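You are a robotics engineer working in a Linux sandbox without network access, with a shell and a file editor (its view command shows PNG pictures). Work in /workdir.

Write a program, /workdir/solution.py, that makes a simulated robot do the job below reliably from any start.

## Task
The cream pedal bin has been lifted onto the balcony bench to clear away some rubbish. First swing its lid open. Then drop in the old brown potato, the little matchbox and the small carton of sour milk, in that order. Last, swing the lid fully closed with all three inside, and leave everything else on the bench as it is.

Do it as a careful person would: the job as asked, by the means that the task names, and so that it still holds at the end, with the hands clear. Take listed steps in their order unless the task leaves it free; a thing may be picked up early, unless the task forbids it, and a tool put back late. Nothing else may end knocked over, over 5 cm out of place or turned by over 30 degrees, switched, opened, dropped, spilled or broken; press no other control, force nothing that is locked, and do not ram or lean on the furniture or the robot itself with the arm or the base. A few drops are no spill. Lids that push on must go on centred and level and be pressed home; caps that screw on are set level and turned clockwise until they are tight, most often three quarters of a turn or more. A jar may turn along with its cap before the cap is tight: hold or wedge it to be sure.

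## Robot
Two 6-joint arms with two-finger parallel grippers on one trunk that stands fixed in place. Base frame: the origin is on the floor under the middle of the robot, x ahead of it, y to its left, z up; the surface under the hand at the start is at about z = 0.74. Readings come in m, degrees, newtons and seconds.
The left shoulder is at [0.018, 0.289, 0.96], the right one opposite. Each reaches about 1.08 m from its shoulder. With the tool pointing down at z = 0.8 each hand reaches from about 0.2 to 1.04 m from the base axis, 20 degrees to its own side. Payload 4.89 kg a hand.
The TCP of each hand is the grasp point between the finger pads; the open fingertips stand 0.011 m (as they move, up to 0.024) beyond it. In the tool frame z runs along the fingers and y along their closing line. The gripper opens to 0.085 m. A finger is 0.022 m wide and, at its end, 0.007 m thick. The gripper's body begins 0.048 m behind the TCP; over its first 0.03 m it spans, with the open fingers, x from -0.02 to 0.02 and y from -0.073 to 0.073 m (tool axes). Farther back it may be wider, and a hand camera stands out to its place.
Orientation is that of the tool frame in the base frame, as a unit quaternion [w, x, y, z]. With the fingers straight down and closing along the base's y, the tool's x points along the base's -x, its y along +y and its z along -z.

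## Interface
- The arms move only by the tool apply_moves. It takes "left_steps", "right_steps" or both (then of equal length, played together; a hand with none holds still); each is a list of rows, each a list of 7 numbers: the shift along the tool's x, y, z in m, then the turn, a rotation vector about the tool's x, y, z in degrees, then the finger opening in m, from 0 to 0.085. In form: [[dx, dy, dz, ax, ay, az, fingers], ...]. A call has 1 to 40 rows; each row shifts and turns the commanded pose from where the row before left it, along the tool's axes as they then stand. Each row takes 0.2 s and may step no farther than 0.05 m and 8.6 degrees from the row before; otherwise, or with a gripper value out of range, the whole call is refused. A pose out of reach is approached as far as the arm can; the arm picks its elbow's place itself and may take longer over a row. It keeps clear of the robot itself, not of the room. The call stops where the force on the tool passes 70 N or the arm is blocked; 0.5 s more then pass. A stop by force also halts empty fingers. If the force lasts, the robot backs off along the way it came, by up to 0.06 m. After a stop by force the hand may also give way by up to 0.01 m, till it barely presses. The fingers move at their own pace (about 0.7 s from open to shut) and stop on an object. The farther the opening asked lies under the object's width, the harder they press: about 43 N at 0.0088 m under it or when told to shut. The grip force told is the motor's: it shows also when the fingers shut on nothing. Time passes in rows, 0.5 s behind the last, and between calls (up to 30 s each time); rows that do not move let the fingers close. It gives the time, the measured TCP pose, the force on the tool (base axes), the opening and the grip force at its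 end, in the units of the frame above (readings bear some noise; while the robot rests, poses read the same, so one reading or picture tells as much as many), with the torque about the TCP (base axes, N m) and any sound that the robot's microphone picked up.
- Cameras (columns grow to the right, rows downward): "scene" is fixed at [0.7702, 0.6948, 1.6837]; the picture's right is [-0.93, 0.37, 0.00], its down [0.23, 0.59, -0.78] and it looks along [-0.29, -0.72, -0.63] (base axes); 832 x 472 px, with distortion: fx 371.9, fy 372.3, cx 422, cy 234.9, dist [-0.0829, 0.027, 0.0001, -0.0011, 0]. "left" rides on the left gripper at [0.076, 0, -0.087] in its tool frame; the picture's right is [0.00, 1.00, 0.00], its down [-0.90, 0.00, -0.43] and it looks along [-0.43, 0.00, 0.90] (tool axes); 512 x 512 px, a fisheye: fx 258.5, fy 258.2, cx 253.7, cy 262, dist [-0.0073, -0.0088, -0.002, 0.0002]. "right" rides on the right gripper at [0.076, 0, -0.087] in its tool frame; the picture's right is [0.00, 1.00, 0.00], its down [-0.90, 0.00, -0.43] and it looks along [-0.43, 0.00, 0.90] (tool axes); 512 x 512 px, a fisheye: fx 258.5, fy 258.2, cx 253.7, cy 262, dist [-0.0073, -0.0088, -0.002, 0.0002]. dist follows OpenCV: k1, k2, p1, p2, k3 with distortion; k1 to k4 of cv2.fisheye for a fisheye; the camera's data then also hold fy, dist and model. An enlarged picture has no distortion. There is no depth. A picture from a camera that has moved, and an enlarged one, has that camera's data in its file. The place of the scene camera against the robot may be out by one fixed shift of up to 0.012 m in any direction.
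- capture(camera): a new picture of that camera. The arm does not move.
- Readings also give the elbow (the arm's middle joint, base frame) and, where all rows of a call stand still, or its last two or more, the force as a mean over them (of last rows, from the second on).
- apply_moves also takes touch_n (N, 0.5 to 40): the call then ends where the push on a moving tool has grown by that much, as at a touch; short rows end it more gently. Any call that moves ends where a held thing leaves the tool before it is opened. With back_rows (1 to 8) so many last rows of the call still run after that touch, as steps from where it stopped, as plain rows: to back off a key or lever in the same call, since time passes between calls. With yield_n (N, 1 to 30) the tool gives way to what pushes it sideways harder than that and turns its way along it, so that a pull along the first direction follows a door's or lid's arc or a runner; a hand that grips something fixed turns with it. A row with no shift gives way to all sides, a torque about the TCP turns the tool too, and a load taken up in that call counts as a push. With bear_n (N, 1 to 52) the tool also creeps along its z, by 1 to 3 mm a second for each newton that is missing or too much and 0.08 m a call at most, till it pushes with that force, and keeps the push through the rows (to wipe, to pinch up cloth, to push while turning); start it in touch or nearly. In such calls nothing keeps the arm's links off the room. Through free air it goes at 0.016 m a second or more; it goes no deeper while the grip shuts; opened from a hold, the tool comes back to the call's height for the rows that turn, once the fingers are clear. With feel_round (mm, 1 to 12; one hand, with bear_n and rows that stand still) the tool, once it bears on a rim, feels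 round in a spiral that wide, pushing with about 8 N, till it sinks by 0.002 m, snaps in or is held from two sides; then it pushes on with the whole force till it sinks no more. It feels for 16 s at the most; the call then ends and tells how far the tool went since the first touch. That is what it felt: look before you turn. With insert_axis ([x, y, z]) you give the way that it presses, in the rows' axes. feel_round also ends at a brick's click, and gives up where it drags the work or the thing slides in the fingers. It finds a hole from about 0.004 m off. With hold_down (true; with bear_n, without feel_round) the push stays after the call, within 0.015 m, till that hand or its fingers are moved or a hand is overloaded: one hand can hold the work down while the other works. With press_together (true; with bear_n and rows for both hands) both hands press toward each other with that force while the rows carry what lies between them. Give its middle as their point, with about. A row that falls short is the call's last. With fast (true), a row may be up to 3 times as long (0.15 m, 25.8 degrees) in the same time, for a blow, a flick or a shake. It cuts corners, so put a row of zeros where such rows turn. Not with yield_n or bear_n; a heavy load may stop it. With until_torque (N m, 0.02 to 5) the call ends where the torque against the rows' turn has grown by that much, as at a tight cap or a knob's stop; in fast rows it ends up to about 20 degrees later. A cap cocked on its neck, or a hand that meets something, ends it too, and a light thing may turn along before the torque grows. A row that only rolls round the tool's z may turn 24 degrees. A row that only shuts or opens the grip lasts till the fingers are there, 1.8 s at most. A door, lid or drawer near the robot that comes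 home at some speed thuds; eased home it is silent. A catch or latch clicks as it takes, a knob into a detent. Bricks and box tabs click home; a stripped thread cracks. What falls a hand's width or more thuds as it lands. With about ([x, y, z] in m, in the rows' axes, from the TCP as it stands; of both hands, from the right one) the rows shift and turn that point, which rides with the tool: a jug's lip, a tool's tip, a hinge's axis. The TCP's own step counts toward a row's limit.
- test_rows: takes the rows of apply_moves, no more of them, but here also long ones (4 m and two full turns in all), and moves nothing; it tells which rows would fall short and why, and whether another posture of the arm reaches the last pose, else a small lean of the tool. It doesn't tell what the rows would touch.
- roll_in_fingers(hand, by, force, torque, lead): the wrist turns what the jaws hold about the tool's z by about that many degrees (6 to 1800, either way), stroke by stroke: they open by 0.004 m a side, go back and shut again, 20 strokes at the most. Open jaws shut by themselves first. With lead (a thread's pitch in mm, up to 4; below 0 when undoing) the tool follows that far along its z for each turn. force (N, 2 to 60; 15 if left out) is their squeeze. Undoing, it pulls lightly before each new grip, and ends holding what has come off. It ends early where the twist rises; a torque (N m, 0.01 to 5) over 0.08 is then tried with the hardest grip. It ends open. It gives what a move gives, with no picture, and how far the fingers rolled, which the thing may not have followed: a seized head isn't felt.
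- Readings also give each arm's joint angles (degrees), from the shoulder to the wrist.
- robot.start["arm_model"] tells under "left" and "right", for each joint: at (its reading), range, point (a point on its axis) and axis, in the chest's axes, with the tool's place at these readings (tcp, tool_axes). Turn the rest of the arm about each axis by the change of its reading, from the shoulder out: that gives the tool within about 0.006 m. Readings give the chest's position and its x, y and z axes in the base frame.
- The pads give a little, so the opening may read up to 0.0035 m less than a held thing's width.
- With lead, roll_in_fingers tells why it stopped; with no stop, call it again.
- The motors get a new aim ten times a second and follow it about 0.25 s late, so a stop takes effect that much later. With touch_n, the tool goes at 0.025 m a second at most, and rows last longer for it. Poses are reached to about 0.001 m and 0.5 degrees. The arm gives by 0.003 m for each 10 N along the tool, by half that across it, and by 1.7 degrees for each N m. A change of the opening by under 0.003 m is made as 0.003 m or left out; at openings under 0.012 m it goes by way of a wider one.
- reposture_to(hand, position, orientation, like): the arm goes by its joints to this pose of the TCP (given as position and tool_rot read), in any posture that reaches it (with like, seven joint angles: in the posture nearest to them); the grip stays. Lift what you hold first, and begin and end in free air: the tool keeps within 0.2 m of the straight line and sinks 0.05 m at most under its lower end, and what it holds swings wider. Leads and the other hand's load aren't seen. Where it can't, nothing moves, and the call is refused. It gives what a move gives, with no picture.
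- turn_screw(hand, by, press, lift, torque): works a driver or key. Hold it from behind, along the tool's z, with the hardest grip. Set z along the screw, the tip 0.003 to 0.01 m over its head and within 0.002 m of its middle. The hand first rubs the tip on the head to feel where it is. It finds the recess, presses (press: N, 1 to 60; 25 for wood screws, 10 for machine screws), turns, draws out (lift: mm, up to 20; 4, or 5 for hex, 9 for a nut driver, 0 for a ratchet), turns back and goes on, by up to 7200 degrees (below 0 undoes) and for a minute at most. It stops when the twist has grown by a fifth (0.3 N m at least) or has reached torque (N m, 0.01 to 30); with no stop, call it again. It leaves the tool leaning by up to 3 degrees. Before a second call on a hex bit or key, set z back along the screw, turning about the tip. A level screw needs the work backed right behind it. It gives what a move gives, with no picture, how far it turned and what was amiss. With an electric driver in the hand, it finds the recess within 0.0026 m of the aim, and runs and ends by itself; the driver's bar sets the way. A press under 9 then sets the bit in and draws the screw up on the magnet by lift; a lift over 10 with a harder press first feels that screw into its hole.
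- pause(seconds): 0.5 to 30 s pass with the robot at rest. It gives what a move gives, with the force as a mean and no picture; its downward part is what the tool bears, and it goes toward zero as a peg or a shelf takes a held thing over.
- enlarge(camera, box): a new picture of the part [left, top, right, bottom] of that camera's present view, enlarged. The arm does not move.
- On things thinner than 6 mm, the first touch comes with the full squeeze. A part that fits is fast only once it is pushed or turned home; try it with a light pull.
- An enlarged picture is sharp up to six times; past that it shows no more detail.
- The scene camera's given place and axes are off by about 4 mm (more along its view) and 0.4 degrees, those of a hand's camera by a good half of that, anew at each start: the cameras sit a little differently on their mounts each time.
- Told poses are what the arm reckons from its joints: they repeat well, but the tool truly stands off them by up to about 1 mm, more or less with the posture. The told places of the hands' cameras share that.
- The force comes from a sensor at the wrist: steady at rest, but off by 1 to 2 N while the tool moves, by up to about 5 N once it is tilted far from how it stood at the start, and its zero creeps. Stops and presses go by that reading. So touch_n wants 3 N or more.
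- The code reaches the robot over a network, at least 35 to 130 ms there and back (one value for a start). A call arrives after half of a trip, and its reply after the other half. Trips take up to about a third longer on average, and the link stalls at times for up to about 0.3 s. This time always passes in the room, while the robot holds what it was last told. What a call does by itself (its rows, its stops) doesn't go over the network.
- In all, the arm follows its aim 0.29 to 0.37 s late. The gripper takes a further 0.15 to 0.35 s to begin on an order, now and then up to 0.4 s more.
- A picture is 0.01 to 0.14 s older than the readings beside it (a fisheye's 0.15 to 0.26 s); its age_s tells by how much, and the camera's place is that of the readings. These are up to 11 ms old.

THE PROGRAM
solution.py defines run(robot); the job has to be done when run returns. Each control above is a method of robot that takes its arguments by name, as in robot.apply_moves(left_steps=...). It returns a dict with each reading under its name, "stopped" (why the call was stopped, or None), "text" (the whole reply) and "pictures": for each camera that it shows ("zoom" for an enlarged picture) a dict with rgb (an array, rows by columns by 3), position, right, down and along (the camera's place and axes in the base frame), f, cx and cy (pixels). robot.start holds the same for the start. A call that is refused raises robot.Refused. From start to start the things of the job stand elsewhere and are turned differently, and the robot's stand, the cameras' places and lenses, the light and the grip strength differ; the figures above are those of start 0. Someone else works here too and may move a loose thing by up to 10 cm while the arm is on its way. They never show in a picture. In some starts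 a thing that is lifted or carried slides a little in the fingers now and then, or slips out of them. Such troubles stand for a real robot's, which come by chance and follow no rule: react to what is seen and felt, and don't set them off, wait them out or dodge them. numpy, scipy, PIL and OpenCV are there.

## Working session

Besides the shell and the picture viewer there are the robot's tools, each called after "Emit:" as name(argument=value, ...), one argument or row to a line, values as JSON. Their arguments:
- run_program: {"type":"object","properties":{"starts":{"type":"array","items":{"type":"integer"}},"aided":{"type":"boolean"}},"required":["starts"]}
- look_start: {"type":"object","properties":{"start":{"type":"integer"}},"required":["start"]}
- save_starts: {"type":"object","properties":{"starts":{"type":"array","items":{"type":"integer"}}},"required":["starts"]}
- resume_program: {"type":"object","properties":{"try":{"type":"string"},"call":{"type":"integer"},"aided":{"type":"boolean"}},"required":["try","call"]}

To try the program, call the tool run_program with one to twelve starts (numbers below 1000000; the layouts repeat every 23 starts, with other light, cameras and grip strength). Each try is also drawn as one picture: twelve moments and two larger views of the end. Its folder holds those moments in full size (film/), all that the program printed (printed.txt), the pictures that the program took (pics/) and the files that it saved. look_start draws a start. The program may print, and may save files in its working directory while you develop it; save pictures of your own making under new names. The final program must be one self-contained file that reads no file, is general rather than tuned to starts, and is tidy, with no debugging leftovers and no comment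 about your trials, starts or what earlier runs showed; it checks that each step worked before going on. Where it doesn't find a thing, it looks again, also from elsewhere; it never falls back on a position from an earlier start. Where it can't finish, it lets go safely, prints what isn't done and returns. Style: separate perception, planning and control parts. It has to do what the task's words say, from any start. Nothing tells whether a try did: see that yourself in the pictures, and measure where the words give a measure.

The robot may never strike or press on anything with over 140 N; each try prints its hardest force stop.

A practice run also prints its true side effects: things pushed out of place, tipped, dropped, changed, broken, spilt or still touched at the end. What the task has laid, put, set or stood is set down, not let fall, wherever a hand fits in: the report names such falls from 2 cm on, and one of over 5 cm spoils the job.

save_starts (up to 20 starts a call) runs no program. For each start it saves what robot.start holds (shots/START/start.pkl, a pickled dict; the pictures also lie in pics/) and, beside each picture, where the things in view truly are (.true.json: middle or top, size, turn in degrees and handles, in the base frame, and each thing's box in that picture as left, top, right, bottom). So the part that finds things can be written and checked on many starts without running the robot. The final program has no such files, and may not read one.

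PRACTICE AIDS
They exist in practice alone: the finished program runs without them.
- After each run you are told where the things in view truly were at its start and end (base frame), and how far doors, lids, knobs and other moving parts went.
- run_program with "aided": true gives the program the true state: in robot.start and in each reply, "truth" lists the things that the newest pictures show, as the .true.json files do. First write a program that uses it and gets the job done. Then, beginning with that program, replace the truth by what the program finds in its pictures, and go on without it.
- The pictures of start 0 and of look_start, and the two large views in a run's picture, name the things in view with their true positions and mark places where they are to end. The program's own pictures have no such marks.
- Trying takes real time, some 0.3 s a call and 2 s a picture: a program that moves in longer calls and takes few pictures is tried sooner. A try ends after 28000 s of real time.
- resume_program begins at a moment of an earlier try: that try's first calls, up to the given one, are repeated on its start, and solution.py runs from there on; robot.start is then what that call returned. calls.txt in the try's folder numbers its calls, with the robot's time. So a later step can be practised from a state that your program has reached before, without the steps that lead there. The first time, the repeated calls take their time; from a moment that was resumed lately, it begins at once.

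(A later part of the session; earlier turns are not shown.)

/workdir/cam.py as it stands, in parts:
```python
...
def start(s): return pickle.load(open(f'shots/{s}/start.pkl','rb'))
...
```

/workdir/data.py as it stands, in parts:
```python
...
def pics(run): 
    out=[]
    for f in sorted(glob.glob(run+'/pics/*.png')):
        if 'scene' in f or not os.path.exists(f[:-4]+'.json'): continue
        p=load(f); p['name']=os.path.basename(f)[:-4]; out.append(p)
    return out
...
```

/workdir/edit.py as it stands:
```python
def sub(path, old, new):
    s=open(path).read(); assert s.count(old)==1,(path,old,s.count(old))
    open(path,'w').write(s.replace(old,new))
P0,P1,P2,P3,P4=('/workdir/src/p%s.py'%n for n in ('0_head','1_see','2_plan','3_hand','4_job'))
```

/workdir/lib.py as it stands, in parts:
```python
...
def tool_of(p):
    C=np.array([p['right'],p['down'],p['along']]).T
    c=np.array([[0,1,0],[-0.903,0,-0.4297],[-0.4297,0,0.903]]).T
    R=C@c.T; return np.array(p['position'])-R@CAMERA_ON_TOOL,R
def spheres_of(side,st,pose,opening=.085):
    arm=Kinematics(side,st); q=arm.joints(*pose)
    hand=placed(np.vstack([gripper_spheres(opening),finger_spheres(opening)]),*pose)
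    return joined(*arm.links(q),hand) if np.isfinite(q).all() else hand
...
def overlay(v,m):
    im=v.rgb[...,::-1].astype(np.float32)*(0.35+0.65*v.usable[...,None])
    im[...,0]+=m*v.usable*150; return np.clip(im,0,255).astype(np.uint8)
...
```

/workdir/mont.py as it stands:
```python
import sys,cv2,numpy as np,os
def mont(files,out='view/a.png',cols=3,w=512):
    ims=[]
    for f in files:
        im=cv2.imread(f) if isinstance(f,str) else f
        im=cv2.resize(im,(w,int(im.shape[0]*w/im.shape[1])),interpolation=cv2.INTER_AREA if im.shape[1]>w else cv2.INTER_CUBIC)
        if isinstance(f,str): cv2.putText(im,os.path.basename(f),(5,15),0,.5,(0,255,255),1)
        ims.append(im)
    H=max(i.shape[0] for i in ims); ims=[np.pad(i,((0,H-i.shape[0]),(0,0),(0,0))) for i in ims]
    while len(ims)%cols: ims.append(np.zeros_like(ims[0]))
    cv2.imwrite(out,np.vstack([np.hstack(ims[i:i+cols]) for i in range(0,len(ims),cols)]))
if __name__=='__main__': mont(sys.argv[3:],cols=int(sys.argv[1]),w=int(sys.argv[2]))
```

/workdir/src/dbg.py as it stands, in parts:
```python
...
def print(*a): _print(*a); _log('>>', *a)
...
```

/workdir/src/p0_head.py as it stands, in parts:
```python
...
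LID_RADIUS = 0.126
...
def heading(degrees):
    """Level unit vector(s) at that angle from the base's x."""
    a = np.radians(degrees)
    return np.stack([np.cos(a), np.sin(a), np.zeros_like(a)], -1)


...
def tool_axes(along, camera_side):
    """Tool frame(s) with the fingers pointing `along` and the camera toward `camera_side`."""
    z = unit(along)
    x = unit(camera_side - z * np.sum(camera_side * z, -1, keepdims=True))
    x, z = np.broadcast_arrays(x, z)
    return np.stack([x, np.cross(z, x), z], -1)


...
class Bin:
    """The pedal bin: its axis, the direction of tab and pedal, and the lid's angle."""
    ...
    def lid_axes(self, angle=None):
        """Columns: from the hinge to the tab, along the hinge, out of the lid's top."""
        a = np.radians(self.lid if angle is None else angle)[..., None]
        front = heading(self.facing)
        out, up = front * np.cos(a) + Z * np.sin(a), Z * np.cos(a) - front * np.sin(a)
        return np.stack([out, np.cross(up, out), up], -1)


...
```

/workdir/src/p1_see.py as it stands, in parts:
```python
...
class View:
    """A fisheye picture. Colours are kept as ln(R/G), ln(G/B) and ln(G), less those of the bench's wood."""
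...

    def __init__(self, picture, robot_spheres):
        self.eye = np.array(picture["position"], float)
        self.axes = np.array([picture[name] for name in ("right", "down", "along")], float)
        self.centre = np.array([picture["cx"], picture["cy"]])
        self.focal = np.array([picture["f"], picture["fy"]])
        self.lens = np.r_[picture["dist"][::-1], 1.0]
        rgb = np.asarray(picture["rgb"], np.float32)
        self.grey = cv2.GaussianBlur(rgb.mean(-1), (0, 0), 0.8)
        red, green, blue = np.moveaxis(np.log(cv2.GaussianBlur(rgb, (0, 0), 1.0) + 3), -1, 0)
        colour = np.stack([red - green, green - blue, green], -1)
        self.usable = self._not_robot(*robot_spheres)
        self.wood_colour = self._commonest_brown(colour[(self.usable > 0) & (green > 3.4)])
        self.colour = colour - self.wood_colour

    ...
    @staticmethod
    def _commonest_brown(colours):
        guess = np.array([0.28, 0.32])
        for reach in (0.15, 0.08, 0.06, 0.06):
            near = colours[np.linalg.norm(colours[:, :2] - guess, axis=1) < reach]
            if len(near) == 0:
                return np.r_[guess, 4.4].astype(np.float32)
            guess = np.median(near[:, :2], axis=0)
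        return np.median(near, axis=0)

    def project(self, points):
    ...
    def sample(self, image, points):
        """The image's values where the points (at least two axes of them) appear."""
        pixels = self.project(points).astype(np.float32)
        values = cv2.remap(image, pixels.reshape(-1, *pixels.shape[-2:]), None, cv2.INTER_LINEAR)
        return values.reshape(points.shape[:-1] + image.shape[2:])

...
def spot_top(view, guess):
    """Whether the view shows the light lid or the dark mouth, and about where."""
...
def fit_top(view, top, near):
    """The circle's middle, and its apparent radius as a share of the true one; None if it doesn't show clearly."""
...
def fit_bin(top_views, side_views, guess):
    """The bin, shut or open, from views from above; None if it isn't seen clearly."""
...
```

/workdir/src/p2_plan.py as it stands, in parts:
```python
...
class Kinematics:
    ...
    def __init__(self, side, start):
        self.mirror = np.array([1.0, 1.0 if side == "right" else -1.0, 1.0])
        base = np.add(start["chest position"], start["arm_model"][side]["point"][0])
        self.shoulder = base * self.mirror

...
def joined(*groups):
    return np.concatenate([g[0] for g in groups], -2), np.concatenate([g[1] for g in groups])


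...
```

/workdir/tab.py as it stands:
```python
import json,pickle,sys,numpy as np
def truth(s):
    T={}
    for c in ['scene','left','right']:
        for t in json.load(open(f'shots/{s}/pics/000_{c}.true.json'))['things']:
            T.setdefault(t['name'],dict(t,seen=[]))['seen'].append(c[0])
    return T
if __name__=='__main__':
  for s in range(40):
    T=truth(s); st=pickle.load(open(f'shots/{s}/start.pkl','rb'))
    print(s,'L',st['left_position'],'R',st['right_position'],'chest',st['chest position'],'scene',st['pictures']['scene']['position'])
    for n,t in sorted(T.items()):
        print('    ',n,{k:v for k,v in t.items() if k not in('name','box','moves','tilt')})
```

View /workdir/view/verify.png

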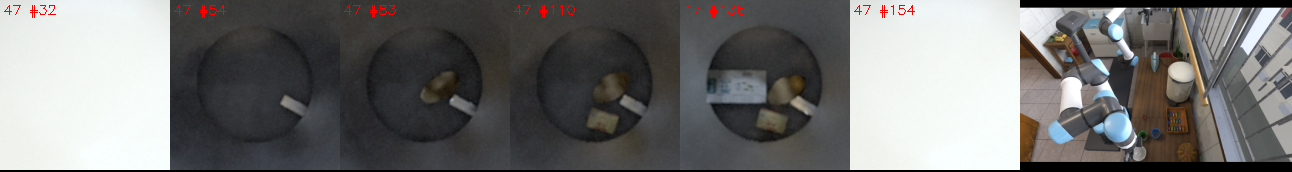

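View /workdir/runs/020_start49/film.png

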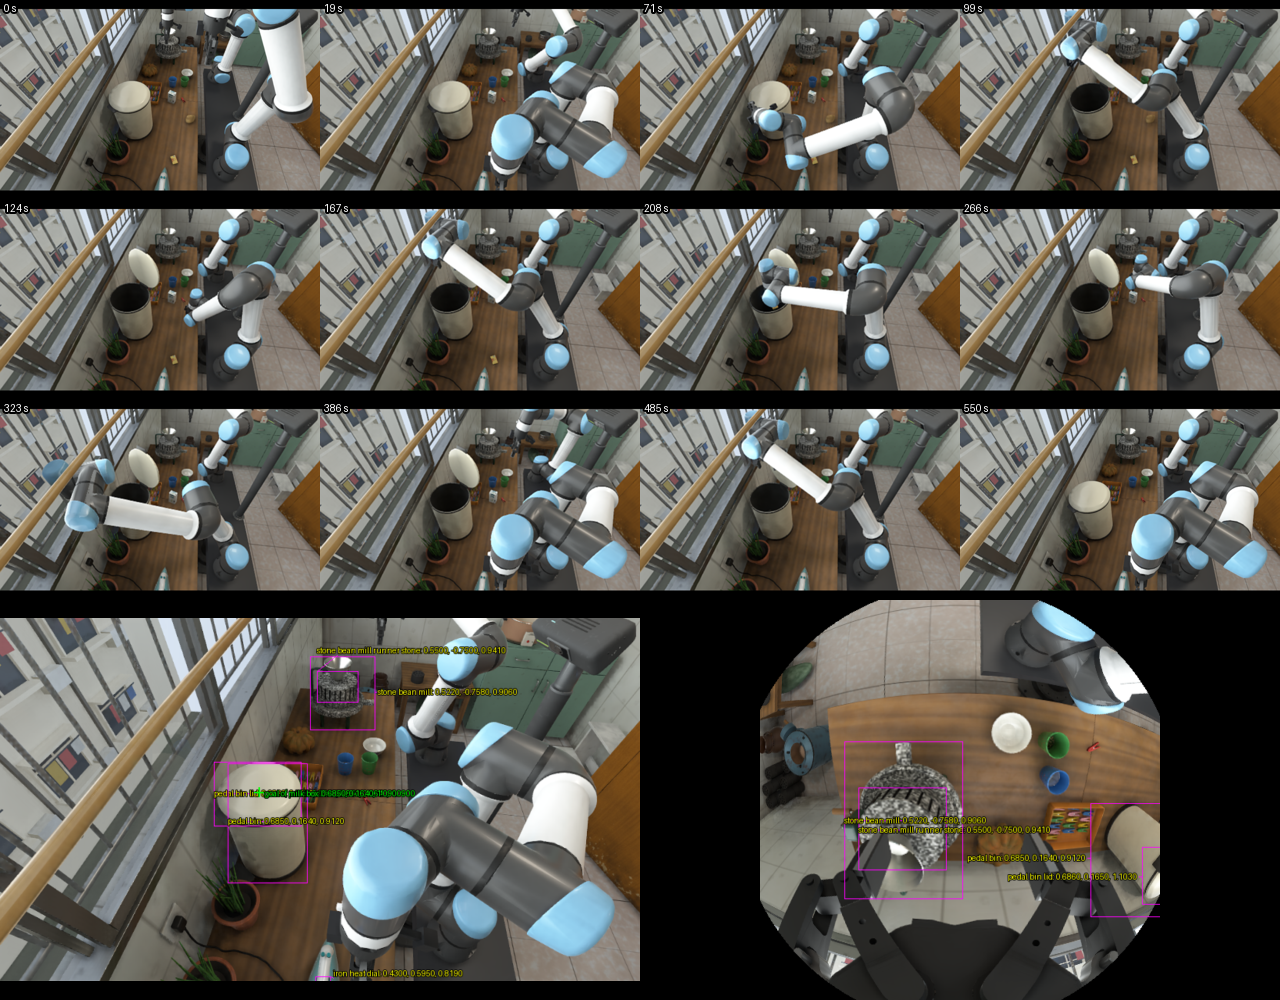

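Emit:
run_program(
  starts=[58,59,60,61,62,63,64,65,66,67,68],
)

```text
start 58: the program ran to its end; ended at 377 s after 106 calls; force stops 0; side effects: none; picture: runs/021_start58/film.png
truly, at the start (base frame, m): pedal bin lid middle [0.612, 0.108, 1.103], turned to -0.0 degrees (shut 0.0, open 94.0); potato middle [0.349, 0.012, 0.766], turned 72.0 degrees; pedal bin middle [0.612, 0.107, 0.912], turned -164.0 degrees; matches box middle [0.59, 0.314, 0.748], turned -22.0 degrees; milk box middle [0.428, -0.235, 0.795], turned -67.0 degrees
truly, at the end (base frame, m): pedal bin lid middle [0.612, 0.108, 1.103], turned to -0.0 degrees (shut 0.0, open 94.0); pedal bin middle [0.612, 0.107, 0.912], turned -164.0 degrees; stone bean mill runner stone middle [0.6, -0.75, 0.941], turned to 0.0 degrees (shut 0.0, open 360.0); iron heat dial middle [0.48, 0.595, 0.819], turned to 0.0 degrees (shut 0.0, open 270.0)
truly, parts that move: pedal bin lid turns from 0 (shut) to 94 (open) degrees: -0 at the start, -0 to 94 on the way, -0 at the end; peg ring fifth ring peg turns from 0 (shut) to 24 (open) degrees: -0 at the start, -0 to -0 on the way, -0 at the end; peg ring sixth ring peg turns from 0 (shut) to 24 (open) degrees: -0 at the start, -0 to -0 on the way, -0 at the end; iron heat dial turns from 0 (shut) to 270 (open) degrees: 0 at the start, 0 to 0 on the way, 0 at the end; stone bean mill runner stone turns from 0 (shut) to 360 (open) degrees: 0 at the start, 0 to 0 on the way, 0 at the end; pedal turns from 0 (shut) to 6 (open) degrees: -0 at the start, -0 to -0 on the way, -0 at the end
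Done: all three are in the bin and its lid is shut.

start 59: the program ran to its end; ended at 367 s after 104 calls; force stops 0; side effects: none; picture: runs/021_start59/film.png
truly, at the start (base frame, m): pedal bin lid middle [0.648, 0.122, 1.103], turned to -0.0 degrees (shut 0.0, open 94.0); potato middle [0.345, 0.023, 0.766], turned -67.0 degrees; pedal bin middle [0.647, 0.122, 0.912], turned 78.0 degrees; matches box middle [0.414, 0.296, 0.748], turned -38.0 degrees; milk box middle [0.421, -0.283, 0.795], turned 141.0 degrees
truly, at the end (base frame, m): pedal bin lid middle [0.648, 0.122, 1.103], turned to -0.0 degrees (shut 0.0, open 94.0); pedal bin middle [0.647, 0.122, 0.912], turned 78.0 degrees; stone bean mill runner stone middle [0.55, -0.8, 0.941], turned to 0.0 degrees (shut 0.0, open 360.0); iron heat dial middle [0.43, 0.545, 0.819], turned to 0.0 degrees (shut 0.0, open 270.0)
truly, parts that move: pedal bin lid turns from 0 (shut) to 94 (open) degrees: -0 at the start, -0 to 91.2 on the way, -0 at the end; peg ring sixth ring peg turns from 0 (shut) to 24 (open) degrees: -0 at the start, -0 to -0 on the way, -0 at the end; peg ring seventh ring peg turns from 0 (shut) to 24 (open) degrees: -0 at the start, -0 to -0 on the way, -0 at the end; iron heat dial turns from 0 (shut) to 270 (open) degrees: 0 at the start, 0 to 0 on the way, 0 at the end; stone bean mill runner stone turns from 0 (shut) to 360 (open) degrees: 0 at the start, 0 to 0 on the way, 0 at the end; pedal turns from 0 (shut) to 6 (open) degrees: -0 at the start, -0 to -0 on the way, -0 at the end
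Done: all three are in the bin and its lid is shut.

start 60: the program ran to its end; ended at 456 s after 114 calls; force stops 0; side effects: none; picture: runs/021_start60/film.png
truly, at the start (base frame, m): pedal bin lid middle [0.673, 0.016, 1.103], turned to -0.0 degrees (shut 0.0, open 94.0); potato middle [0.448, -0.252, 0.766], turned -95.0 degrees; pedal bin middle [0.674, 0.016, 0.912], turned -89.0 degrees; matches box middle [0.455, 0.214, 0.748], turned 105.0 degrees; milk box middle [0.363, -0.123, 0.795], turned -162.0 degrees
truly, at the end (base frame, m): pedal bin lid middle [0.673, 0.016, 1.103], turned to -0.0 degrees (shut 0.0, open 94.0); pedal bin middle [0.674, 0.016, 0.912], turned -89.0 degrees; peg ring fifth ring peg middle [0.503, 0.82, 1.305], turned to -0.0 degrees (shut 0.0, open 24.0); peg ring sixth ring peg middle [0.585, 0.79, 1.305], turned to -0.0 degrees (shut 0.0, open 24.0); peg ring seventh ring peg middle [0.668, 0.814, 1.305], turned to -0.0 degrees (shut 0.0, open 24.0); peg ring middle [0.59, 0.93, 1.457], turned 90.0 degrees
truly, parts that move: pedal bin lid turns from 0 (shut) to 94 (open) degrees: -0 at the start, -0 to 91.6 on the way, -0 at the end; peg ring fifth ring peg turns from 0 (shut) to 24 (open) degrees: -0 at the start, -0 to -0 on the way, -0 at the end; peg ring sixth ring peg turns from 0 (shut) to 24 (open) degrees: -0 at the start, -0 to -0 on the way, -0 at the end; peg ring seventh ring peg turns from 0 (shut) to 24 (open) degrees: -0 at the start, -0 to -0 on the way, -0 at the end; peg ring eighth ring peg turns from 0 (shut) to 24 (open) degrees: -0 at the start, -0 to -0 on the way, -0 at the end; pedal turns from 0 (shut) to 6 (open) degrees: -0 at the start, -0 to -0 on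 the way, -0 at the end; second balcony window slides from 0 (shut) to 588 (open) mm: 0 at the start, 0 to 0 on the way, 0 at the end; iron heat dial turns from 0 (shut) to 270 (open) degrees: 0 at the start, 0 to 0 on the way, 0 at the end
Done: all three are in the bin and its lid is shut.

start 61: the program ran to its end; ended at 347 s after 102 calls; force stops 0; side effects: none; picture: runs/021_start61/film.png
truly, at the start (base frame, m): pedal bin lid middle [0.465, 0.09, 1.103], turned to -0.0 degrees (shut 0.0, open 94.0); potato middle [0.699, 0.023, 0.766], turned 98.0 degrees; pedal bin middle [0.465, 0.091, 0.912], turned 15.0 degrees; matches box middle [0.72, 0.226, 0.748], turned 178.0 degrees; milk box middle [0.377, -0.191, 0.795], turned 14.0 degrees
truly, at the end (base frame, m): pedal bin lid middle [0.465, 0.09, 1.103], turned to -0.0 degrees (shut 0.0, open 94.0); pedal bin middle [0.465, 0.091, 0.912], turned 15.0 degrees; peg ring fifth ring peg middle [0.604, 0.92, 1.305], turned to -0.0 degrees (shut 0.0, open 24.0); peg ring sixth ring peg middle [0.685, 0.89, 1.305], turned to -0.0 degrees (shut 0.0, open 24.0)
truly, parts that move: pedal bin lid turns from 0 (shut) to 94 (open) degrees: -0 at the start, -0 to 94 on the way, -0 at the end; peg ring fifth ring peg turns from 0 (shut) to 24 (open) degrees: -0 at the start, -0 to -0 on the way, -0 at the end; peg ring sixth ring peg turns from 0 (shut) to 24 (open) degrees: -0 at the start, -0 to -0 on the way, -0 at the end; stone bean mill runner stone turns from 0 (shut) to 360 (open) degrees: 0 at the start, 0 to 0 on the way, 0 at the end; pedal turns from 0 (shut) to 6 (open) degrees: -0 at the start, -0 to -0 on the way, -0 at the end
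Done: all three are in the bin and its lid is shut.

start 62: the program ran to its end; ended at 475 s after 135 calls; force stops 0; side effects: none; picture: runs/021_start62/film.png
truly, at the start (base frame, m): pedal bin lid middle [0.526, 0.136, 1.103], turned to -0.0 degrees (shut 0.0, open 94.0); potato middle [0.483, -0.134, 0.766], turned 141.0 degrees; pedal bin middle [0.526, 0.137, 0.912], turned -1.0 degrees; matches box middle [0.407, 0.375, 0.748], turned 33.0 degrees; milk box middle [0.358, -0.022, 0.795], turned 102.0 degrees
truly, at the end (base frame, m): pedal bin lid middle [0.526, 0.136, 1.103], turned to -0.0 degrees (shut 0.0, open 94.0); pedal bin middle [0.526, 0.137, 0.912], turned -1.0 degrees; stone bean mill runner stone middle [0.55, -0.75, 0.941], turned to 0.0 degrees (shut 0.0, open 360.0); iron heat dial middle [0.43, 0.595, 0.819], turned to 0.0 degrees (shut 0.0, open 270.0); stone bean mill middle [0.523, -0.757, 0.906], turned -90.0 degrees
truly, parts that move: pedal bin lid turns from 0 (shut) to 94 (open) degrees: -0 at the start, -0 to 94 on the way, -0 at the end; peg ring fifth ring peg turns from 0 (shut) to 24 (open) degrees: -0 at the start, -0 to -0 on the way, -0 at the end; peg ring sixth ring peg turns from 0 (shut) to 24 (open) degrees: -0 at the start, -0 to -0 on the way, -0 at the end; iron heat dial turns from 0 (shut) to 270 (open) degrees: 0 at the start, 0 to 0 on the way, 0 at the end; stone bean mill runner stone turns from 0 (shut) to 360 (open) degrees: 0 at the start, 0 to 0 on the way, 0 at the end; pedal turns from 0 (shut) to 6 (open) degrees: -0 at the start, -0 to -0 on the way, -0 at the end
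Matchbox: it slipped out of the fingers.
Done: all three are in the bin and its lid is shut.

start 63: the program ran to its end; ended at 453 s after 118 calls; force stops 0; side effects: none; picture: runs/021_start63/film.png
truly, at the start (base frame, m): pedal bin lid middle [0.671, 0.052, 1.103], turned to -0.0 degrees (shut 0.0, open 94.0); potato middle [0.34, -0.101, 0.766], turned -31.0 degrees; pedal bin middle [0.672, 0.052, 0.912], turned -98.0 degrees; matches box middle [0.601, 0.253, 0.748], turned -178.0 degrees; milk box middle [0.522, -0.255, 0.795], turned 60.0 degrees
truly, at the end (base frame, m): pedal bin lid middle [0.671, 0.052, 1.103], turned to -0.0 degrees (shut 0.0, open 94.0); pedal bin middle [0.672, 0.052, 0.912], turned -98.0 degrees
truly, parts that move: pedal bin lid turns from 0 (shut) to 94 (open) degrees: -0 at the start, -0 to 94 on the way, -0 at the end; peg ring fifth ring peg turns from 0 (shut) to 24 (open) degrees: -0 at the start, -0 to -0 on the way, -0 at the end; peg ring sixth ring peg turns from 0 (shut) to 24 (open) degrees: -0 at the start, -0 to -0 on the way, -0 at the end; peg ring seventh ring peg turns from 0 (shut) to 24 (open) degrees: -0 at the start, -0 to -0 on the way, -0 at the end; pedal turns from 0 (shut) to 6 (open) degrees: -0 at the start, -0 to -0 on the way, -0 at the end; iron heat dial turns from 0 (shut) to 270 (open) degrees: 0 at the start, 0 to 0 on the way, 0 at the end; peg ring fourth ring peg turns from 0 (shut) to 24 (open) degrees: -0 at the start, -0 to -0 on the way, -0 at the end; peg ring third ring peg turns from 0 (shut) to 24 (open) degrees: -0 at the start, -0 to -0 on the way, -0 at the end
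Done: all three are in the bin and its lid is shut.

start 64: the program ran to its end; ended at 170 s after 47 calls; force stops 0; side effects: none; picture: runs/021_start64/film.png
truly, at the start (base frame, m): pedal bin lid middle [0.752, 0.124, 1.103], turned to -0.0 degrees (shut 0.0, open 94.0); potato middle [0.475, 0.037, 0.766], turned 122.0 degrees; pedal bin middle [0.753, 0.124, 0.912], turned -77.0 degrees; matches box middle [0.525, 0.304, 0.748], turned -171.0 degrees; milk box middle [0.409, -0.272, 0.795], turned 13.0 degrees
truly, at the end (base frame, m): pedal bin lid middle [0.897, 0.156, 1.214], turned to 94.0 degrees (shut 0.0, open 94.0); potato middle [0.475, 0.037, 0.766], turned 122.0 degrees; pedal bin middle [0.753, 0.124, 0.912], turned -77.0 degrees; matches box middle [0.525, 0.304, 0.748], turned -171.0 degrees; milk box middle [0.409, -0.272, 0.795], turned 13.0 degrees; peg ring fifth ring peg middle [0.604, 0.92, 1.305], turned to -0.0 degrees (shut 0.0, open 24.0); peg ring sixth ring peg middle [0.685, 0.89, 1.305], turned to -0.0 degrees (shut 0.0, open 24.0)
truly, parts that move: pedal bin lid turns from 0 (shut) to 94 (open) degrees: -0 at the start, -0 to 94 on the way, 94 at the end; peg ring fifth ring peg turns from 0 (shut) to 24 (open) degrees: -0 at the start, -0 to -0 on the way, -0 at the end; peg ring sixth ring peg turns from 0 (shut) to 24 (open) degrees: -0 at the start, -0 to -0 on the way, -0 at the end; stone bean mill runner stone turns from 0 (shut) to 360 (open) degrees: 0 at the start, 0 to 0 on the way, 0 at the end; pedal turns from 0 (shut) to 6 (open) degrees: -0 at the start, -0 to -0 on the way, -0 at the end; second balcony window slides from 0 (shut) to 588 (open) mm: 0 at the start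, 0 to 0 on the way, 0 at the end
Giving up: the bin is not to be seen clearly.
Not done: open the lid, drop in the potato, drop in the matchbox, drop in the milk carton, shut the lid.

start 65: the program ran to its end; ended at 408 s after 114 calls; force stops 0; side effects: none; picture: runs/021_start65/film.png
truly, at the start (base frame, m): pedal bin lid middle [0.592, 0.065, 1.103], turned to -0.0 degrees (shut 0.0, open 94.0); potato middle [0.381, -0.048, 0.766], turned -17.0 degrees; pedal bin middle [0.591, 0.065, 0.912], turned 81.0 degrees; matches box middle [0.571, 0.304, 0.748], turned 17.0 degrees; milk box middle [0.492, -0.193, 0.795], turned -47.0 degrees
truly, at the end (base frame, m): pedal bin lid middle [0.592, 0.065, 1.103], turned to -0.0 degrees (shut 0.0, open 94.0); pedal bin middle [0.591, 0.065, 0.912], turned 81.0 degrees; stone bean mill runner stone middle [0.6, -0.8, 0.941], turned to 0.0 degrees (shut 0.0, open 360.0)
truly, parts that move: pedal bin lid turns from 0 (shut) to 94 (open) degrees: -0 at the start, -0 to 90.4 on the way, -0 at the end; peg ring fifth ring peg turns from 0 (shut) to 24 (open) degrees: -0 at the start, -0 to -0 on the way, -0 at the end; peg ring sixth ring peg turns from 0 (shut) to 24 (open) degrees: -0 at the start, -0 to -0 on the way, -0 at the end; stone bean mill runner stone turns from 0 (shut) to 360 (open) degrees: 0 at the start, 0 to 0 on the way, 0 at the end; pedal turns from 0 (shut) to 6 (open) degrees: -0 at the start, -0 to -0 on the way, -0 at the end; iron heat dial turns from 0 (shut) to 270 (open) degrees: 0 at the start, 0 to 0 on the way, 0 at the end
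Done: all three are in the bin and its lid is shut.

start 66: the program ran to its end; ended at 470 s after 116 calls; force stops 0; side effects: none; picture: runs/021_start66/film.png
truly, at the start (base frame, m): pedal bin lid middle [0.665, 0.084, 1.103], turned to -0.0 degrees (shut 0.0, open 94.0); potato middle [0.264, -0.263, 0.766], turned 104.0 degrees; pedal bin middle [0.665, 0.085, 0.912], turned -9.0 degrees; matches box middle [0.432, 0.062, 0.748], turned -21.0 degrees; milk box middle [0.359, -0.153, 0.795], turned 142.0 degrees
truly, at the end (base frame, m): pedal bin lid middle [0.665, 0.084, 1.103], turned to -0.0 degrees (shut 0.0, open 94.0); pedal bin middle [0.665, 0.085, 0.912], turned -9.0 degrees; stone bean mill runner stone middle [0.55, -0.85, 0.941], turned to 0.0 degrees (shut 0.0, open 360.0)
truly, parts that move: pedal bin lid turns from 0 (shut) to 94 (open) degrees: -0 at the start, -0 to 94 on the way, -0 at the end; peg ring sixth ring peg turns from 0 (shut) to 24 (open) degrees: -0 at the start, -0 to -0 on the way, -0 at the end; peg ring seventh ring peg turns from 0 (shut) to 24 (open) degrees: -0 at the start, -0 to -0 on the way, -0 at the end; stone bean mill runner stone turns from 0 (shut) to 360 (open) degrees: 0 at the start, 0 to 0 on the way, 0 at the end; peg ring fifth ring peg turns from 0 (shut) to 24 (open) degrees: -0 at the start, -0 to -0 on the way, -0 at the end; pedal turns from 0 (shut) to 6 (open) degrees: -0 at the start, -0 to -0 on the way, -0 at the end
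Done: all three are in the bin and its lid is shut.

start 67: the program ran to its end; ended at 521 s after 148 calls; force stops 0; side effects: none; picture: runs/021_start67/film.png
truly, at the start (base frame, m): pedal bin lid middle [0.525, 0.156, 1.103], turned to -0.0 degrees (shut 0.0, open 94.0); potato middle [0.381, -0.061, 0.766], turned 157.0 degrees; pedal bin middle [0.524, 0.156, 0.912], turned 68.0 degrees; matches box middle [0.545, 0.428, 0.748], turned -10.0 degrees; milk box middle [0.428, -0.183, 0.795], turned -131.0 degrees
truly, at the end (base frame, m): pedal bin lid middle [0.525, 0.156, 1.103], turned to -0.0 degrees (shut 0.0, open 94.0); pedal bin middle [0.524, 0.156, 0.912], turned 68.0 degrees; stone bean mill runner stone middle [0.55, -0.75, 0.941], turned to 0.0 degrees (shut 0.0, open 360.0); stone bean mill middle [0.522, -0.758, 0.906], turned -90.0 degrees
truly, parts that move: pedal bin lid turns from 0 (shut) to 94 (open) degrees: -0 at the start, -0 to 91.1 on the way, -0 at the end; peg ring sixth ring peg turns from 0 (shut) to 24 (open) degrees: -0 at the start, -0 to -0 on the way, -0 at the end; iron heat dial turns from 0 (shut) to 270 (open) degrees: 0 at the start, 0 to 0 on the way, 0 at the end; stone bean mill runner stone turns from 0 (shut) to 360 (open) degrees: 0 at the start, 0 to 0 on the way, 0 at the end; pedal turns from 0 (shut) to 6 (open) degrees: -0 at the start, -0 to -0 on the way, -0 at the end
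Milk carton: it slipped out of the fingers.
Done: all three are in the bin and its lid is shut.

start 68: the program ran to its end; ended at 558 s after 147 calls; force stops 0; side effects: none; picture: runs/021_start68/film.png
truly, at the start (base frame, m): pedal bin lid middle [0.708, 0.126, 1.103], turned to -0.0 degrees (shut 0.0, open 94.0); potato middle [0.362, 0.052, 0.766], turned -17.0 degrees; pedal bin middle [0.708, 0.127, 0.912], turned -3.0 degrees; matches box middle [0.599, 0.404, 0.748], turned 20.0 degrees; milk box middle [0.473, -0.216, 0.795], turned -132.0 degrees
truly, at the end (base frame, m): pedal bin lid middle [0.708, 0.126, 1.103], turned to -0.0 degrees (shut 0.0, open 94.0); pedal bin middle [0.708, 0.127, 0.912], turned -3.0 degrees; peg ring fifth ring peg middle [0.504, 0.92, 1.305], turned to -0.0 degrees (shut 0.0, open 24.0); peg ring sixth ring peg middle [0.585, 0.89, 1.305], turned to -0.0 degrees (shut 0.0, open 24.0); stone bean mill runner stone middle [0.55, -0.8, 0.941], turned to 0.0 degrees (shut 0.0, open 360.0); peg ring seventh ring peg middle [0.668, 0.914, 1.305], turned to -0.0 degrees (shut 0.0, open 24.0); iron heat dial middle [0.43, 0.545, 0.819], turned to 0.0 degrees (shut 0.0, open 270.0)
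truly, parts that move: pedal bin lid turns from 0 (shut) to 94 (open) degrees: -0 at the start, -0 to 91.2 on the way, -0 at the end; peg ring sixth ring peg turns from 0 (shut) to 24 (open) degrees: -0 at the start, -0 to -0 on the way, -0 at the end; peg ring fourth ring peg turns from 0 (shut) to 24 (open) degrees: -0 at the start, -0 to -0 on the way, -0 at the end; peg ring seventh ring peg turns from 0 (shut) to 24 (open) degrees: -0 at the start, -0 to -0 on the way, -0 at the end; iron heat dial turns from 0 (shut) to 270 (open) degrees: 0 at the start, 0 to 0 on the way, 0 at the end; stone bean mill runner stone turns from 0 (shut) to 360 (open) degrees: 0 at the start, 0 to 0 on the way, 0 at the end; pedal turns from 0 (shut) to 6 (open) degrees: -0 at the start, -0 to -0 on the way, -0 at the end; second balcony window slides from 0 (shut) to 588 (open) mm: 0 at the start, 0 to 0 on the way, 0 at the end
Matchbox: it slipped out of the fingers.
Done: all three are in the bin and its lid is shut.
```

```bash
cd /workdir && ls runs/021_start64/pics/*.png | xargs -n1 basename | tr '\n' ' '; python3 mont.py 4 400 $(ls runs/021_start64/pics/*.png | tail -8); cat data.py | head -20
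```

```text
000_left.png 000_right.png 000_scene.png 005_right.png 008_right.png 010_right.png 013_right.png 016_left.png 019_left.png 021_left.png 024_left.png 027_left.png 042_left.png 045_left.png 048_left.png 051_left.png 054_left.png 056_left.png 059_left.png 061_left.png import glob,os,numpy as np,cv2
from cam import load
def pics(run): 
    out=[]
    for f in sorted(glob.glob(run+'/pics/*.png')):
        if 'scene' in f or not os.path.exists(f[:-4]+'.json'): continue
        p=load(f); p['name']=os.path.basename(f)[:-4]; out.append(p)
    return out
SURVEY={s:f'runs/008_start{s}' for s in [0,1,5,7,12,13,15,18,20,31]}
EDGE=[.222,.222,.222,.222,.272,.422,.222,.272,.222,.272,.272,.272,.272,.222,.222,.322,.222,.272,.322,.272,.222,.222,.222]
```

View /workdir/view/a.png

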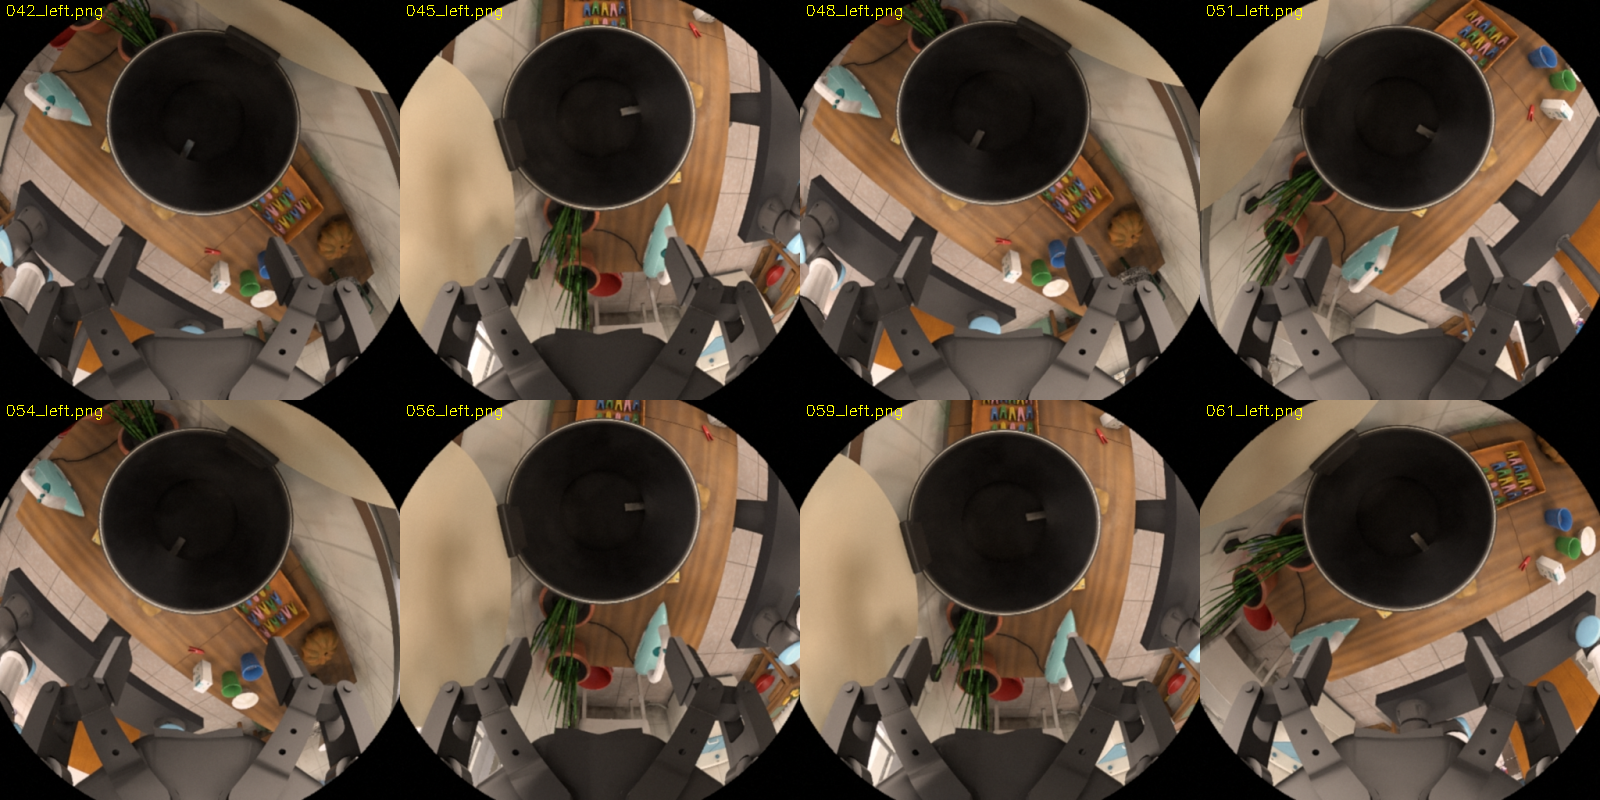

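```bash
cd /workdir && cat > t34.py <<'E'
from lib import *
def views_of(d,s=None):
    """views from a clean run's pics (other hand assumed parked)"""
    st=cam.start(0); out=[]
    for p in pics(d):
        side=p['name'].split('_')[1]; o='left' if side=='right' else 'right'
        sp=joined(spheres_of(side,st,tool_of(p)),spheres_of(o,st,(np.array([.36,.62 if o=='left' else -.62,1.25]),tool_axes(-Z,-X))))
        v=View(p,sp); v.rgb=p['rgb']; v.name=p['name']; out.append(v)
    return out
if __name__=='__main__':
    V=views_of('runs/021_start64'); B=Bin(.753,.124,193.,94.)
    for v in V: print(v.name,v.wood_colour.round(2),'wood share %.2f'%(v.wood*v.usable).mean())
    for a,b in zip(V[-8::2],V[-7::2]):
        print([(lambda t,n:(t.outward_step,fit_top(v,t,n)))(*spot_top(v,B)) for v in (a,b)])
        for v in (a,b):
            ax=B.lid_axes(); pts=(B.hinge+(LID_RADIUS*X+(LID_RADIUS-.004)*heading(np.arange(0,360,4.))-0.002*Z)@ax.T)[None]
            c=v.sample(v.colour,pts)[0][v.sample(v.usable,pts)[0]>.5]; print('   lid colour',np.median(c,0).round(2),len(c))
        print(fit_bin([a,b],(),B))
E
python3 t34.py
```

```text
000_left [0.36 0.41 4.59] wood share 0.16
000_right [0.31 0.4  4.59] wood share 0.17
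005_right [0.3  0.4  4.63] wood share 0.24
008_right [0.31 0.41 4.39] wood share 0.22
010_right [0.32 0.42 4.41] wood share 0.22
013_right [0.31 0.4  4.58] wood share 0.22
016_left [0.37 0.44 4.64] wood share 0.17
019_left [0.35 0.39 4.52] wood share 0.17
021_left [0.36 0.42 4.62] wood share 0.23
024_left [0.36 0.42 4.59] wood share 0.14
027_left [0.35 0.41 4.7 ] wood share 0.11
042_left [0.35 0.4  4.57] wood share 0.14
045_left [0.16 0.23 5.15] wood share 0.27
048_left [0.35 0.41 4.61] wood share 0.14
051_left [0.17 0.26 4.91] wood share 0.22
054_left [0.35 0.4  4.63] wood share 0.14
056_left [0.16 0.24 5.05] wood share 0.27
059_left [0.16 0.23 5.11] wood share 0.27
061_left [0.34 0.4  4.69] wood share 0.14
[(1, (array([0.75354325, 0.125105  , 1.085     ]), np.float64(1.0090577025554772))), (1, (array([0.75508324, 0.12393163, 1.085     ]), np.float64(1.0087267222370222)))]
   lid colour [-0.2  -0.18  0.14] 30
   lid colour [-0.02 -0.03 -0.15] 31
None
[(1, (array([0.75438115, 0.12505161, 1.085     ]), np.float64(1.005714186730095))), (1, (array([0.75512526, 0.12457272, 1.085     ]), np.float64(1.0079290653313595)))]
   lid colour [-0.21 -0.18  0.18] 28
   lid colour [-0.03 -0.06 -0.12] 37
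None
[(1, (array([0.75354728, 0.12491693, 1.085     ]), np.float64(1.0092849480190487))), (1, (array([0.75480305, 0.12403676, 1.085     ]), np.float64(1.0075203652113816)))]
   lid colour [-0.2  -0.18  0.15] 31
   lid colour [-0.01 -0.03 -0.19] 33
None
[(1, (array([0.75529743, 0.1242656 , 1.085     ]), np.float64(1.0082771310288734))), (1, (array([0.75455912, 0.12478984, 1.085     ]), np.float64(1.0106043870157657)))]
   lid colour [-0.01 -0.03 -0.22] 31
   lid colour [-0.18 -0.18 -0.03] 31
None
```

```bash
cd /workdir && cat > t35.py <<'E'
from t34 import *
from multiprocessing import Pool
def one(d):
    V=views_of(d); out=[]
    for side in ('left','right'):
        W=np.array([v.wood_colour for v in V if side in v.name]); m=np.median(W,0); dev=np.linalg.norm(W[:,:2]-m[:2],axis=1)
        out.append('%s %s first %.2f q90 %.2f max %.2f L %.1f-%.1f'%(side[0],m[:2].round(2),dev[0],np.quantile(dev,.9),dev.max(),W[:,2].min(),W[:,2].max()))
    return d.split('/')[1]+' '+' | '.join(out)
if __name__=='__main__':
    print('\n'.join(Pool(2).map(one,sorted(glob.glob('runs/02[01]_*')))))
E
python3 t35.py
```

```text
020_start46 l [0.24 0.34] first 0.01 q90 0.03 max 0.09 L 4.2-4.6 | r [0.27 0.34] first 0.01 q90 0.03 max 0.03 L 4.1-4.3
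020_start47 l [0.22 0.28] first 0.03 q90 0.02 max 0.03 L 4.2-4.6 | r [0.28 0.28] first 0.03 q90 0.04 max 0.06 L 4.1-4.5
020_start48 l [0.3  0.36] first 0.05 q90 0.04 max 0.05 L 4.3-4.7 | r [0.3  0.38] first 0.03 q90 0.02 max 0.03 L 4.3-4.6
020_start49 l [0.27 0.35] first 0.01 q90 0.03 max 0.11 L 4.4-4.7 | r [0.25 0.37] first 0.01 q90 0.02 max 0.02 L 4.3-4.5
020_start50 l [0.3  0.39] first 0.02 q90 0.03 max 0.05 L 4.1-4.7 | r [0.3  0.35] first 0.00 q90 0.05 max 0.08 L 4.5-4.7
020_start51 l [0.26 0.33] first 0.05 q90 0.06 max 0.06 L 4.7-4.9 | r [0.26 0.33] first 0.05 q90 0.06 max 0.06 L 4.5-4.9
020_start52 l [0.25 0.33] first 0.02 q90 0.03 max 0.03 L 4.2-4.6 | r [0.27 0.31] first 0.03 q90 0.04 max 0.11 L 4.3-5.2
020_start53 l [0.28 0.34] first 0.01 q90 0.04 max 0.06 L 4.0-4.6 | r [0.3  0.35] first 0.03 q90 0.06 max 0.09 L 3.8-4.6
020_start54 l [0.31 0.36] first 0.01 q90 0.03 max 0.09 L 4.3-4.7 | r [0.32 0.35] first 0.00 q90 0.02 max 0.02 L 4.3-4.6
020_start55 l [0.3  0.37] first 0.00 q90 0.04 max 0.07 L 4.2-4.6 | r [0.28 0.37] first 0.01 q90 0.03 max 0.05 L 4.2-4.4
020_start56 l [0.28 0.31] first 0.04 q90 0.04 max 0.04 L 4.3-4.6 | r [0.27 0.35] first 0.02 q90 0.04 max 0.10 L 4.2-4.8
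020_start57 l [0.27 0.36] first 0.03 q90 0.03 max 0.06 L 4.4-4.9 | r [0.26 0.36] first 0.01 q90 0.02 max 0.02 L 4.4-4.7
021_start58 l [0.24 0.3 ] first 0.05 q90 0.05 max 0.11 L 4.1-5.0 | r [0.23 0.3 ] first 0.02 q90 0.03 max 0.03 L 4.1-4.4
021_start59 l [0.29 0.37] first 0.01 q90 0.03 max 0.05 L 4.0-4.6 | r [0.31 0.37] first 0.00 q90 0.02 max 0.02 L 4.3-4.5
021_start60 l [0.2 0.3] first 0.04 q90 0.03 max 0.05 L 4.6-5.0 | r [0.28 0.38] first 0.07 q90 0.07 max 0.08 L 4.5-4.8
021_start61 l [0.21 0.27] first 0.03 q90 0.03 max 0.04 L 4.4-4.8 | r [0.23 0.24] first 0.01 q90 0.04 max 0.10 L 4.4-5.1
021_start62 l [0.32 0.45] first 0.05 q90 0.06 max 0.07 L 4.4-4.8 | r [0.3  0.45] first 0.00 q90 0.04 max 0.06 L 4.0-4.5
021_start63 l [0.21 0.3 ] first 0.04 q90 0.04 max 0.06 L 4.4-4.9 | r [0.3  0.38] first 0.06 q90 0.06 max 0.06 L 4.5-4.9
021_start64 l [0.35 0.4 ] first 0.02 q90 0.25 max 0.25 L 4.5-5.1 | r [0.31 0.4 ] first 0.00 q90 0.02 max 0.02 L 4.4-4.6
021_start65 l [0.29 0.32] first 0.01 q90 0.01 max 0.04 L 4.0-4.5 | r [0.32 0.32] first 0.02 q90 0.04 max 0.07 L 3.9-4.4
021_start66 l [0.23 0.34] first 0.02 q90 0.03 max 0.04 L 4.2-4.4 | r [0.23 0.33] first 0.01 q90 0.04 max 0.04 L 4.3-4.6
021_start67 l [0.31 0.41] first 0.03 q90 0.04 max 0.05 L 3.9-4.5 | r [0.3  0.36] first 0.01 q90 0.05 max 0.06 L 4.1-4.7
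021_start68 l [0.26 0.35] first 0.03 q90 0.03 max 0.04 L 4.3-4.7 | r [0.29 0.39] first 0.04 q90 0.05 max 0.07 L 4.2-4.6
```

Emit:
save_starts(
  starts=[1000,1001,1002,1003,1004,1005,1006,1007,1008,1009,1010,1011,1012,1013,1014,1015,1016,1017,1018,1019],
)

```text
shots/1000: start.pkl, pics/000_scene.true.json, pics/000_right.true.json, pics/000_left.true.json
shots/1001: start.pkl, pics/000_scene.true.json, pics/000_right.true.json, pics/000_left.true.json
shots/1002: start.pkl, pics/000_scene.true.json, pics/000_right.true.json, pics/000_left.true.json
shots/1003: start.pkl, pics/000_scene.true.json, pics/000_right.true.json, pics/000_left.true.json
shots/1004: start.pkl, pics/000_scene.true.json, pics/000_right.true.json, pics/000_left.true.json
shots/1005: start.pkl, pics/000_scene.true.json, pics/000_right.true.json, pics/000_left.true.json
shots/1006: start.pkl, pics/000_scene.true.json, pics/000_right.true.json, pics/000_left.true.json
shots/1007: start.pkl, pics/000_scene.true.json, pics/000_right.true.json, pics/000_left.true.json
shots/1008: start.pkl, pics/000_scene.true.json, pics/000_right.true.json, pics/000_left.true.json
shots/1009: start.pkl, pics/000_scene.true.json, pics/000_right.true.json, pics/000_left.true.json
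shots/1010: start.pkl, pics/000_scene.true.json, pics/000_right.true.json, pics/000_left.true.json
shots/1011: start.pkl, pics/000_scene.true.json, pics/000_right.true.json, pics/000_left.true.json
shots/1012: start.pkl, pics/000_scene.true.json, pics/000_right.true.json, pics/000_left.true.json
shots/1013: start.pkl, pics/000_scene.true.json, pics/000_right.true.json, pics/000_left.true.json
shots/1014: start.pkl, pics/000_scene.true.json, pics/000_right.true.json, pics/000_left.true.json
shots/1015: start.pkl, pics/000_scene.true.json, pics/000_right.true.json, pics/000_left.true.json
shots/1016: start.pkl, pics/000_scene.true.json, pics/000_right.true.json, pics/000_left.true.json
shots/1017: start.pkl, pics/000_scene.true.json, pics/000_right.true.json, pics/000_left.true.json
shots/1018: start.pkl, pics/000_scene.true.json, pics/000_right.true.json, pics/000_left.true.json
shots/1019: start.pkl, pics/000_scene.true.json, pics/000_right.true.json, pics/000_left.true.json
```

```bash
cd /workdir && python3 - <<'E'
import sys; sys.path.insert(0,'/workdir')
from edit import *
sub(P1,'''    def __init__(self, picture, robot_spheres):
''','''    def __init__(self, picture, robot_spheres, earlier_woods=()):
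''')
sub(P1,'''(green > 3.4)])
''','''(green > 3.4)], earlier_woods)
''')
sub(P1,'''    def _commonest_brown(colours):
        guess = np.array([0.28, 0.32])
        for reach in (0.15, 0.08, 0.06, 0.06):
            near = colours[np.linalg.norm(colours[:, :2] - guess, axis=1) < reach]
            if len(near) == 0:
                return np.r_[guess, 4.4].astype(np.float32)
            guess = np.median(near[:, :2], axis=0)
        return np.median(near, axis=0)
''','''    def _commonest_brown(colours, earlier):
        """The wood's colour, sought near what the same camera has shown of it before, if it has."""
        guess = np.median(earlier, axis=0) if len(earlier) else np.float32([0.29, 0.35, 4.4])
        for reach in (0.08, 0.06, 0.06) if len(earlier) else (0.15, 0.08, 0.06, 0.06):
            near = colours[np.linalg.norm(colours[:, :2] - guess[:2], axis=1) < reach]
            guess = np.median(near, axis=0) if len(near) else guess
        return guess
''')
E
cat > t36.py <<'E'
from t34 import *
from multiprocessing import Pool
def seq_views(d):
    st=cam.start(0); out=[]; woods={'left':[],'right':[]}
    for p in pics(d):
        side=p['name'].split('_')[1]; o='left' if side=='right' else 'right'
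        sp=joined(spheres_of(side,st,tool_of(p)),spheres_of(o,st,(np.array([.36,.62 if o=='left' else -.62,1.25]),tool_axes(-Z,-X))))
        v=View(p,sp,woods[side]); woods[side].append(v.wood_colour); v.rgb=p['rgb']; v.name=p['name']; v.med=np.median(woods[side],0); out.append(v)
    return out
def one(d):
    return [(np.linalg.norm((v.wood_colour-v.med)[:2]),d,v.name,(v.wood_colour-v.med).round(2),overlay(v,v.wood)) for v in seq_views(d) if np.linalg.norm((v.wood_colour-v.med)[:2])>.07]
if __name__=='__main__':
    R=sorted(sum(Pool(2).map(one,sorted(glob.glob('runs/02[01]_*'))),[]),key=lambda r:-r[0])
    for r in R[:12]: print('%.2f'%r[0],*r[1:4])
    print(len(R)); mont([r[4] for r in R[:8]],cols=4,w=300)
    V=seq_views('runs/021_start64'); B=Bin(.753,.124,193.,94.)
    for a,b in zip(V[-8::2],V[-7::2]): print(fit_bin([a,b],(),B))
E
python3 t36.py
```

```text
0Traceback (most recent call last):
  File "/workdir/t36.py", line 15, in <module>
    print(len(R)); mont([r[4] for r in R[:8]],cols=4,w=300)
                   ~~~~^^^^^^^^^^^^^^^^^^^^^^^^^^^^^^^^^^^^
  File "/workdir/mont.py", line 9, in mont
    H=max(i.shape[0] for i in ims); ims=[np.pad(i,((0,H-i.shape[0]),(0,0),(0,0))) for i in ims]
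ValueError: max() iterable argument is empty
```

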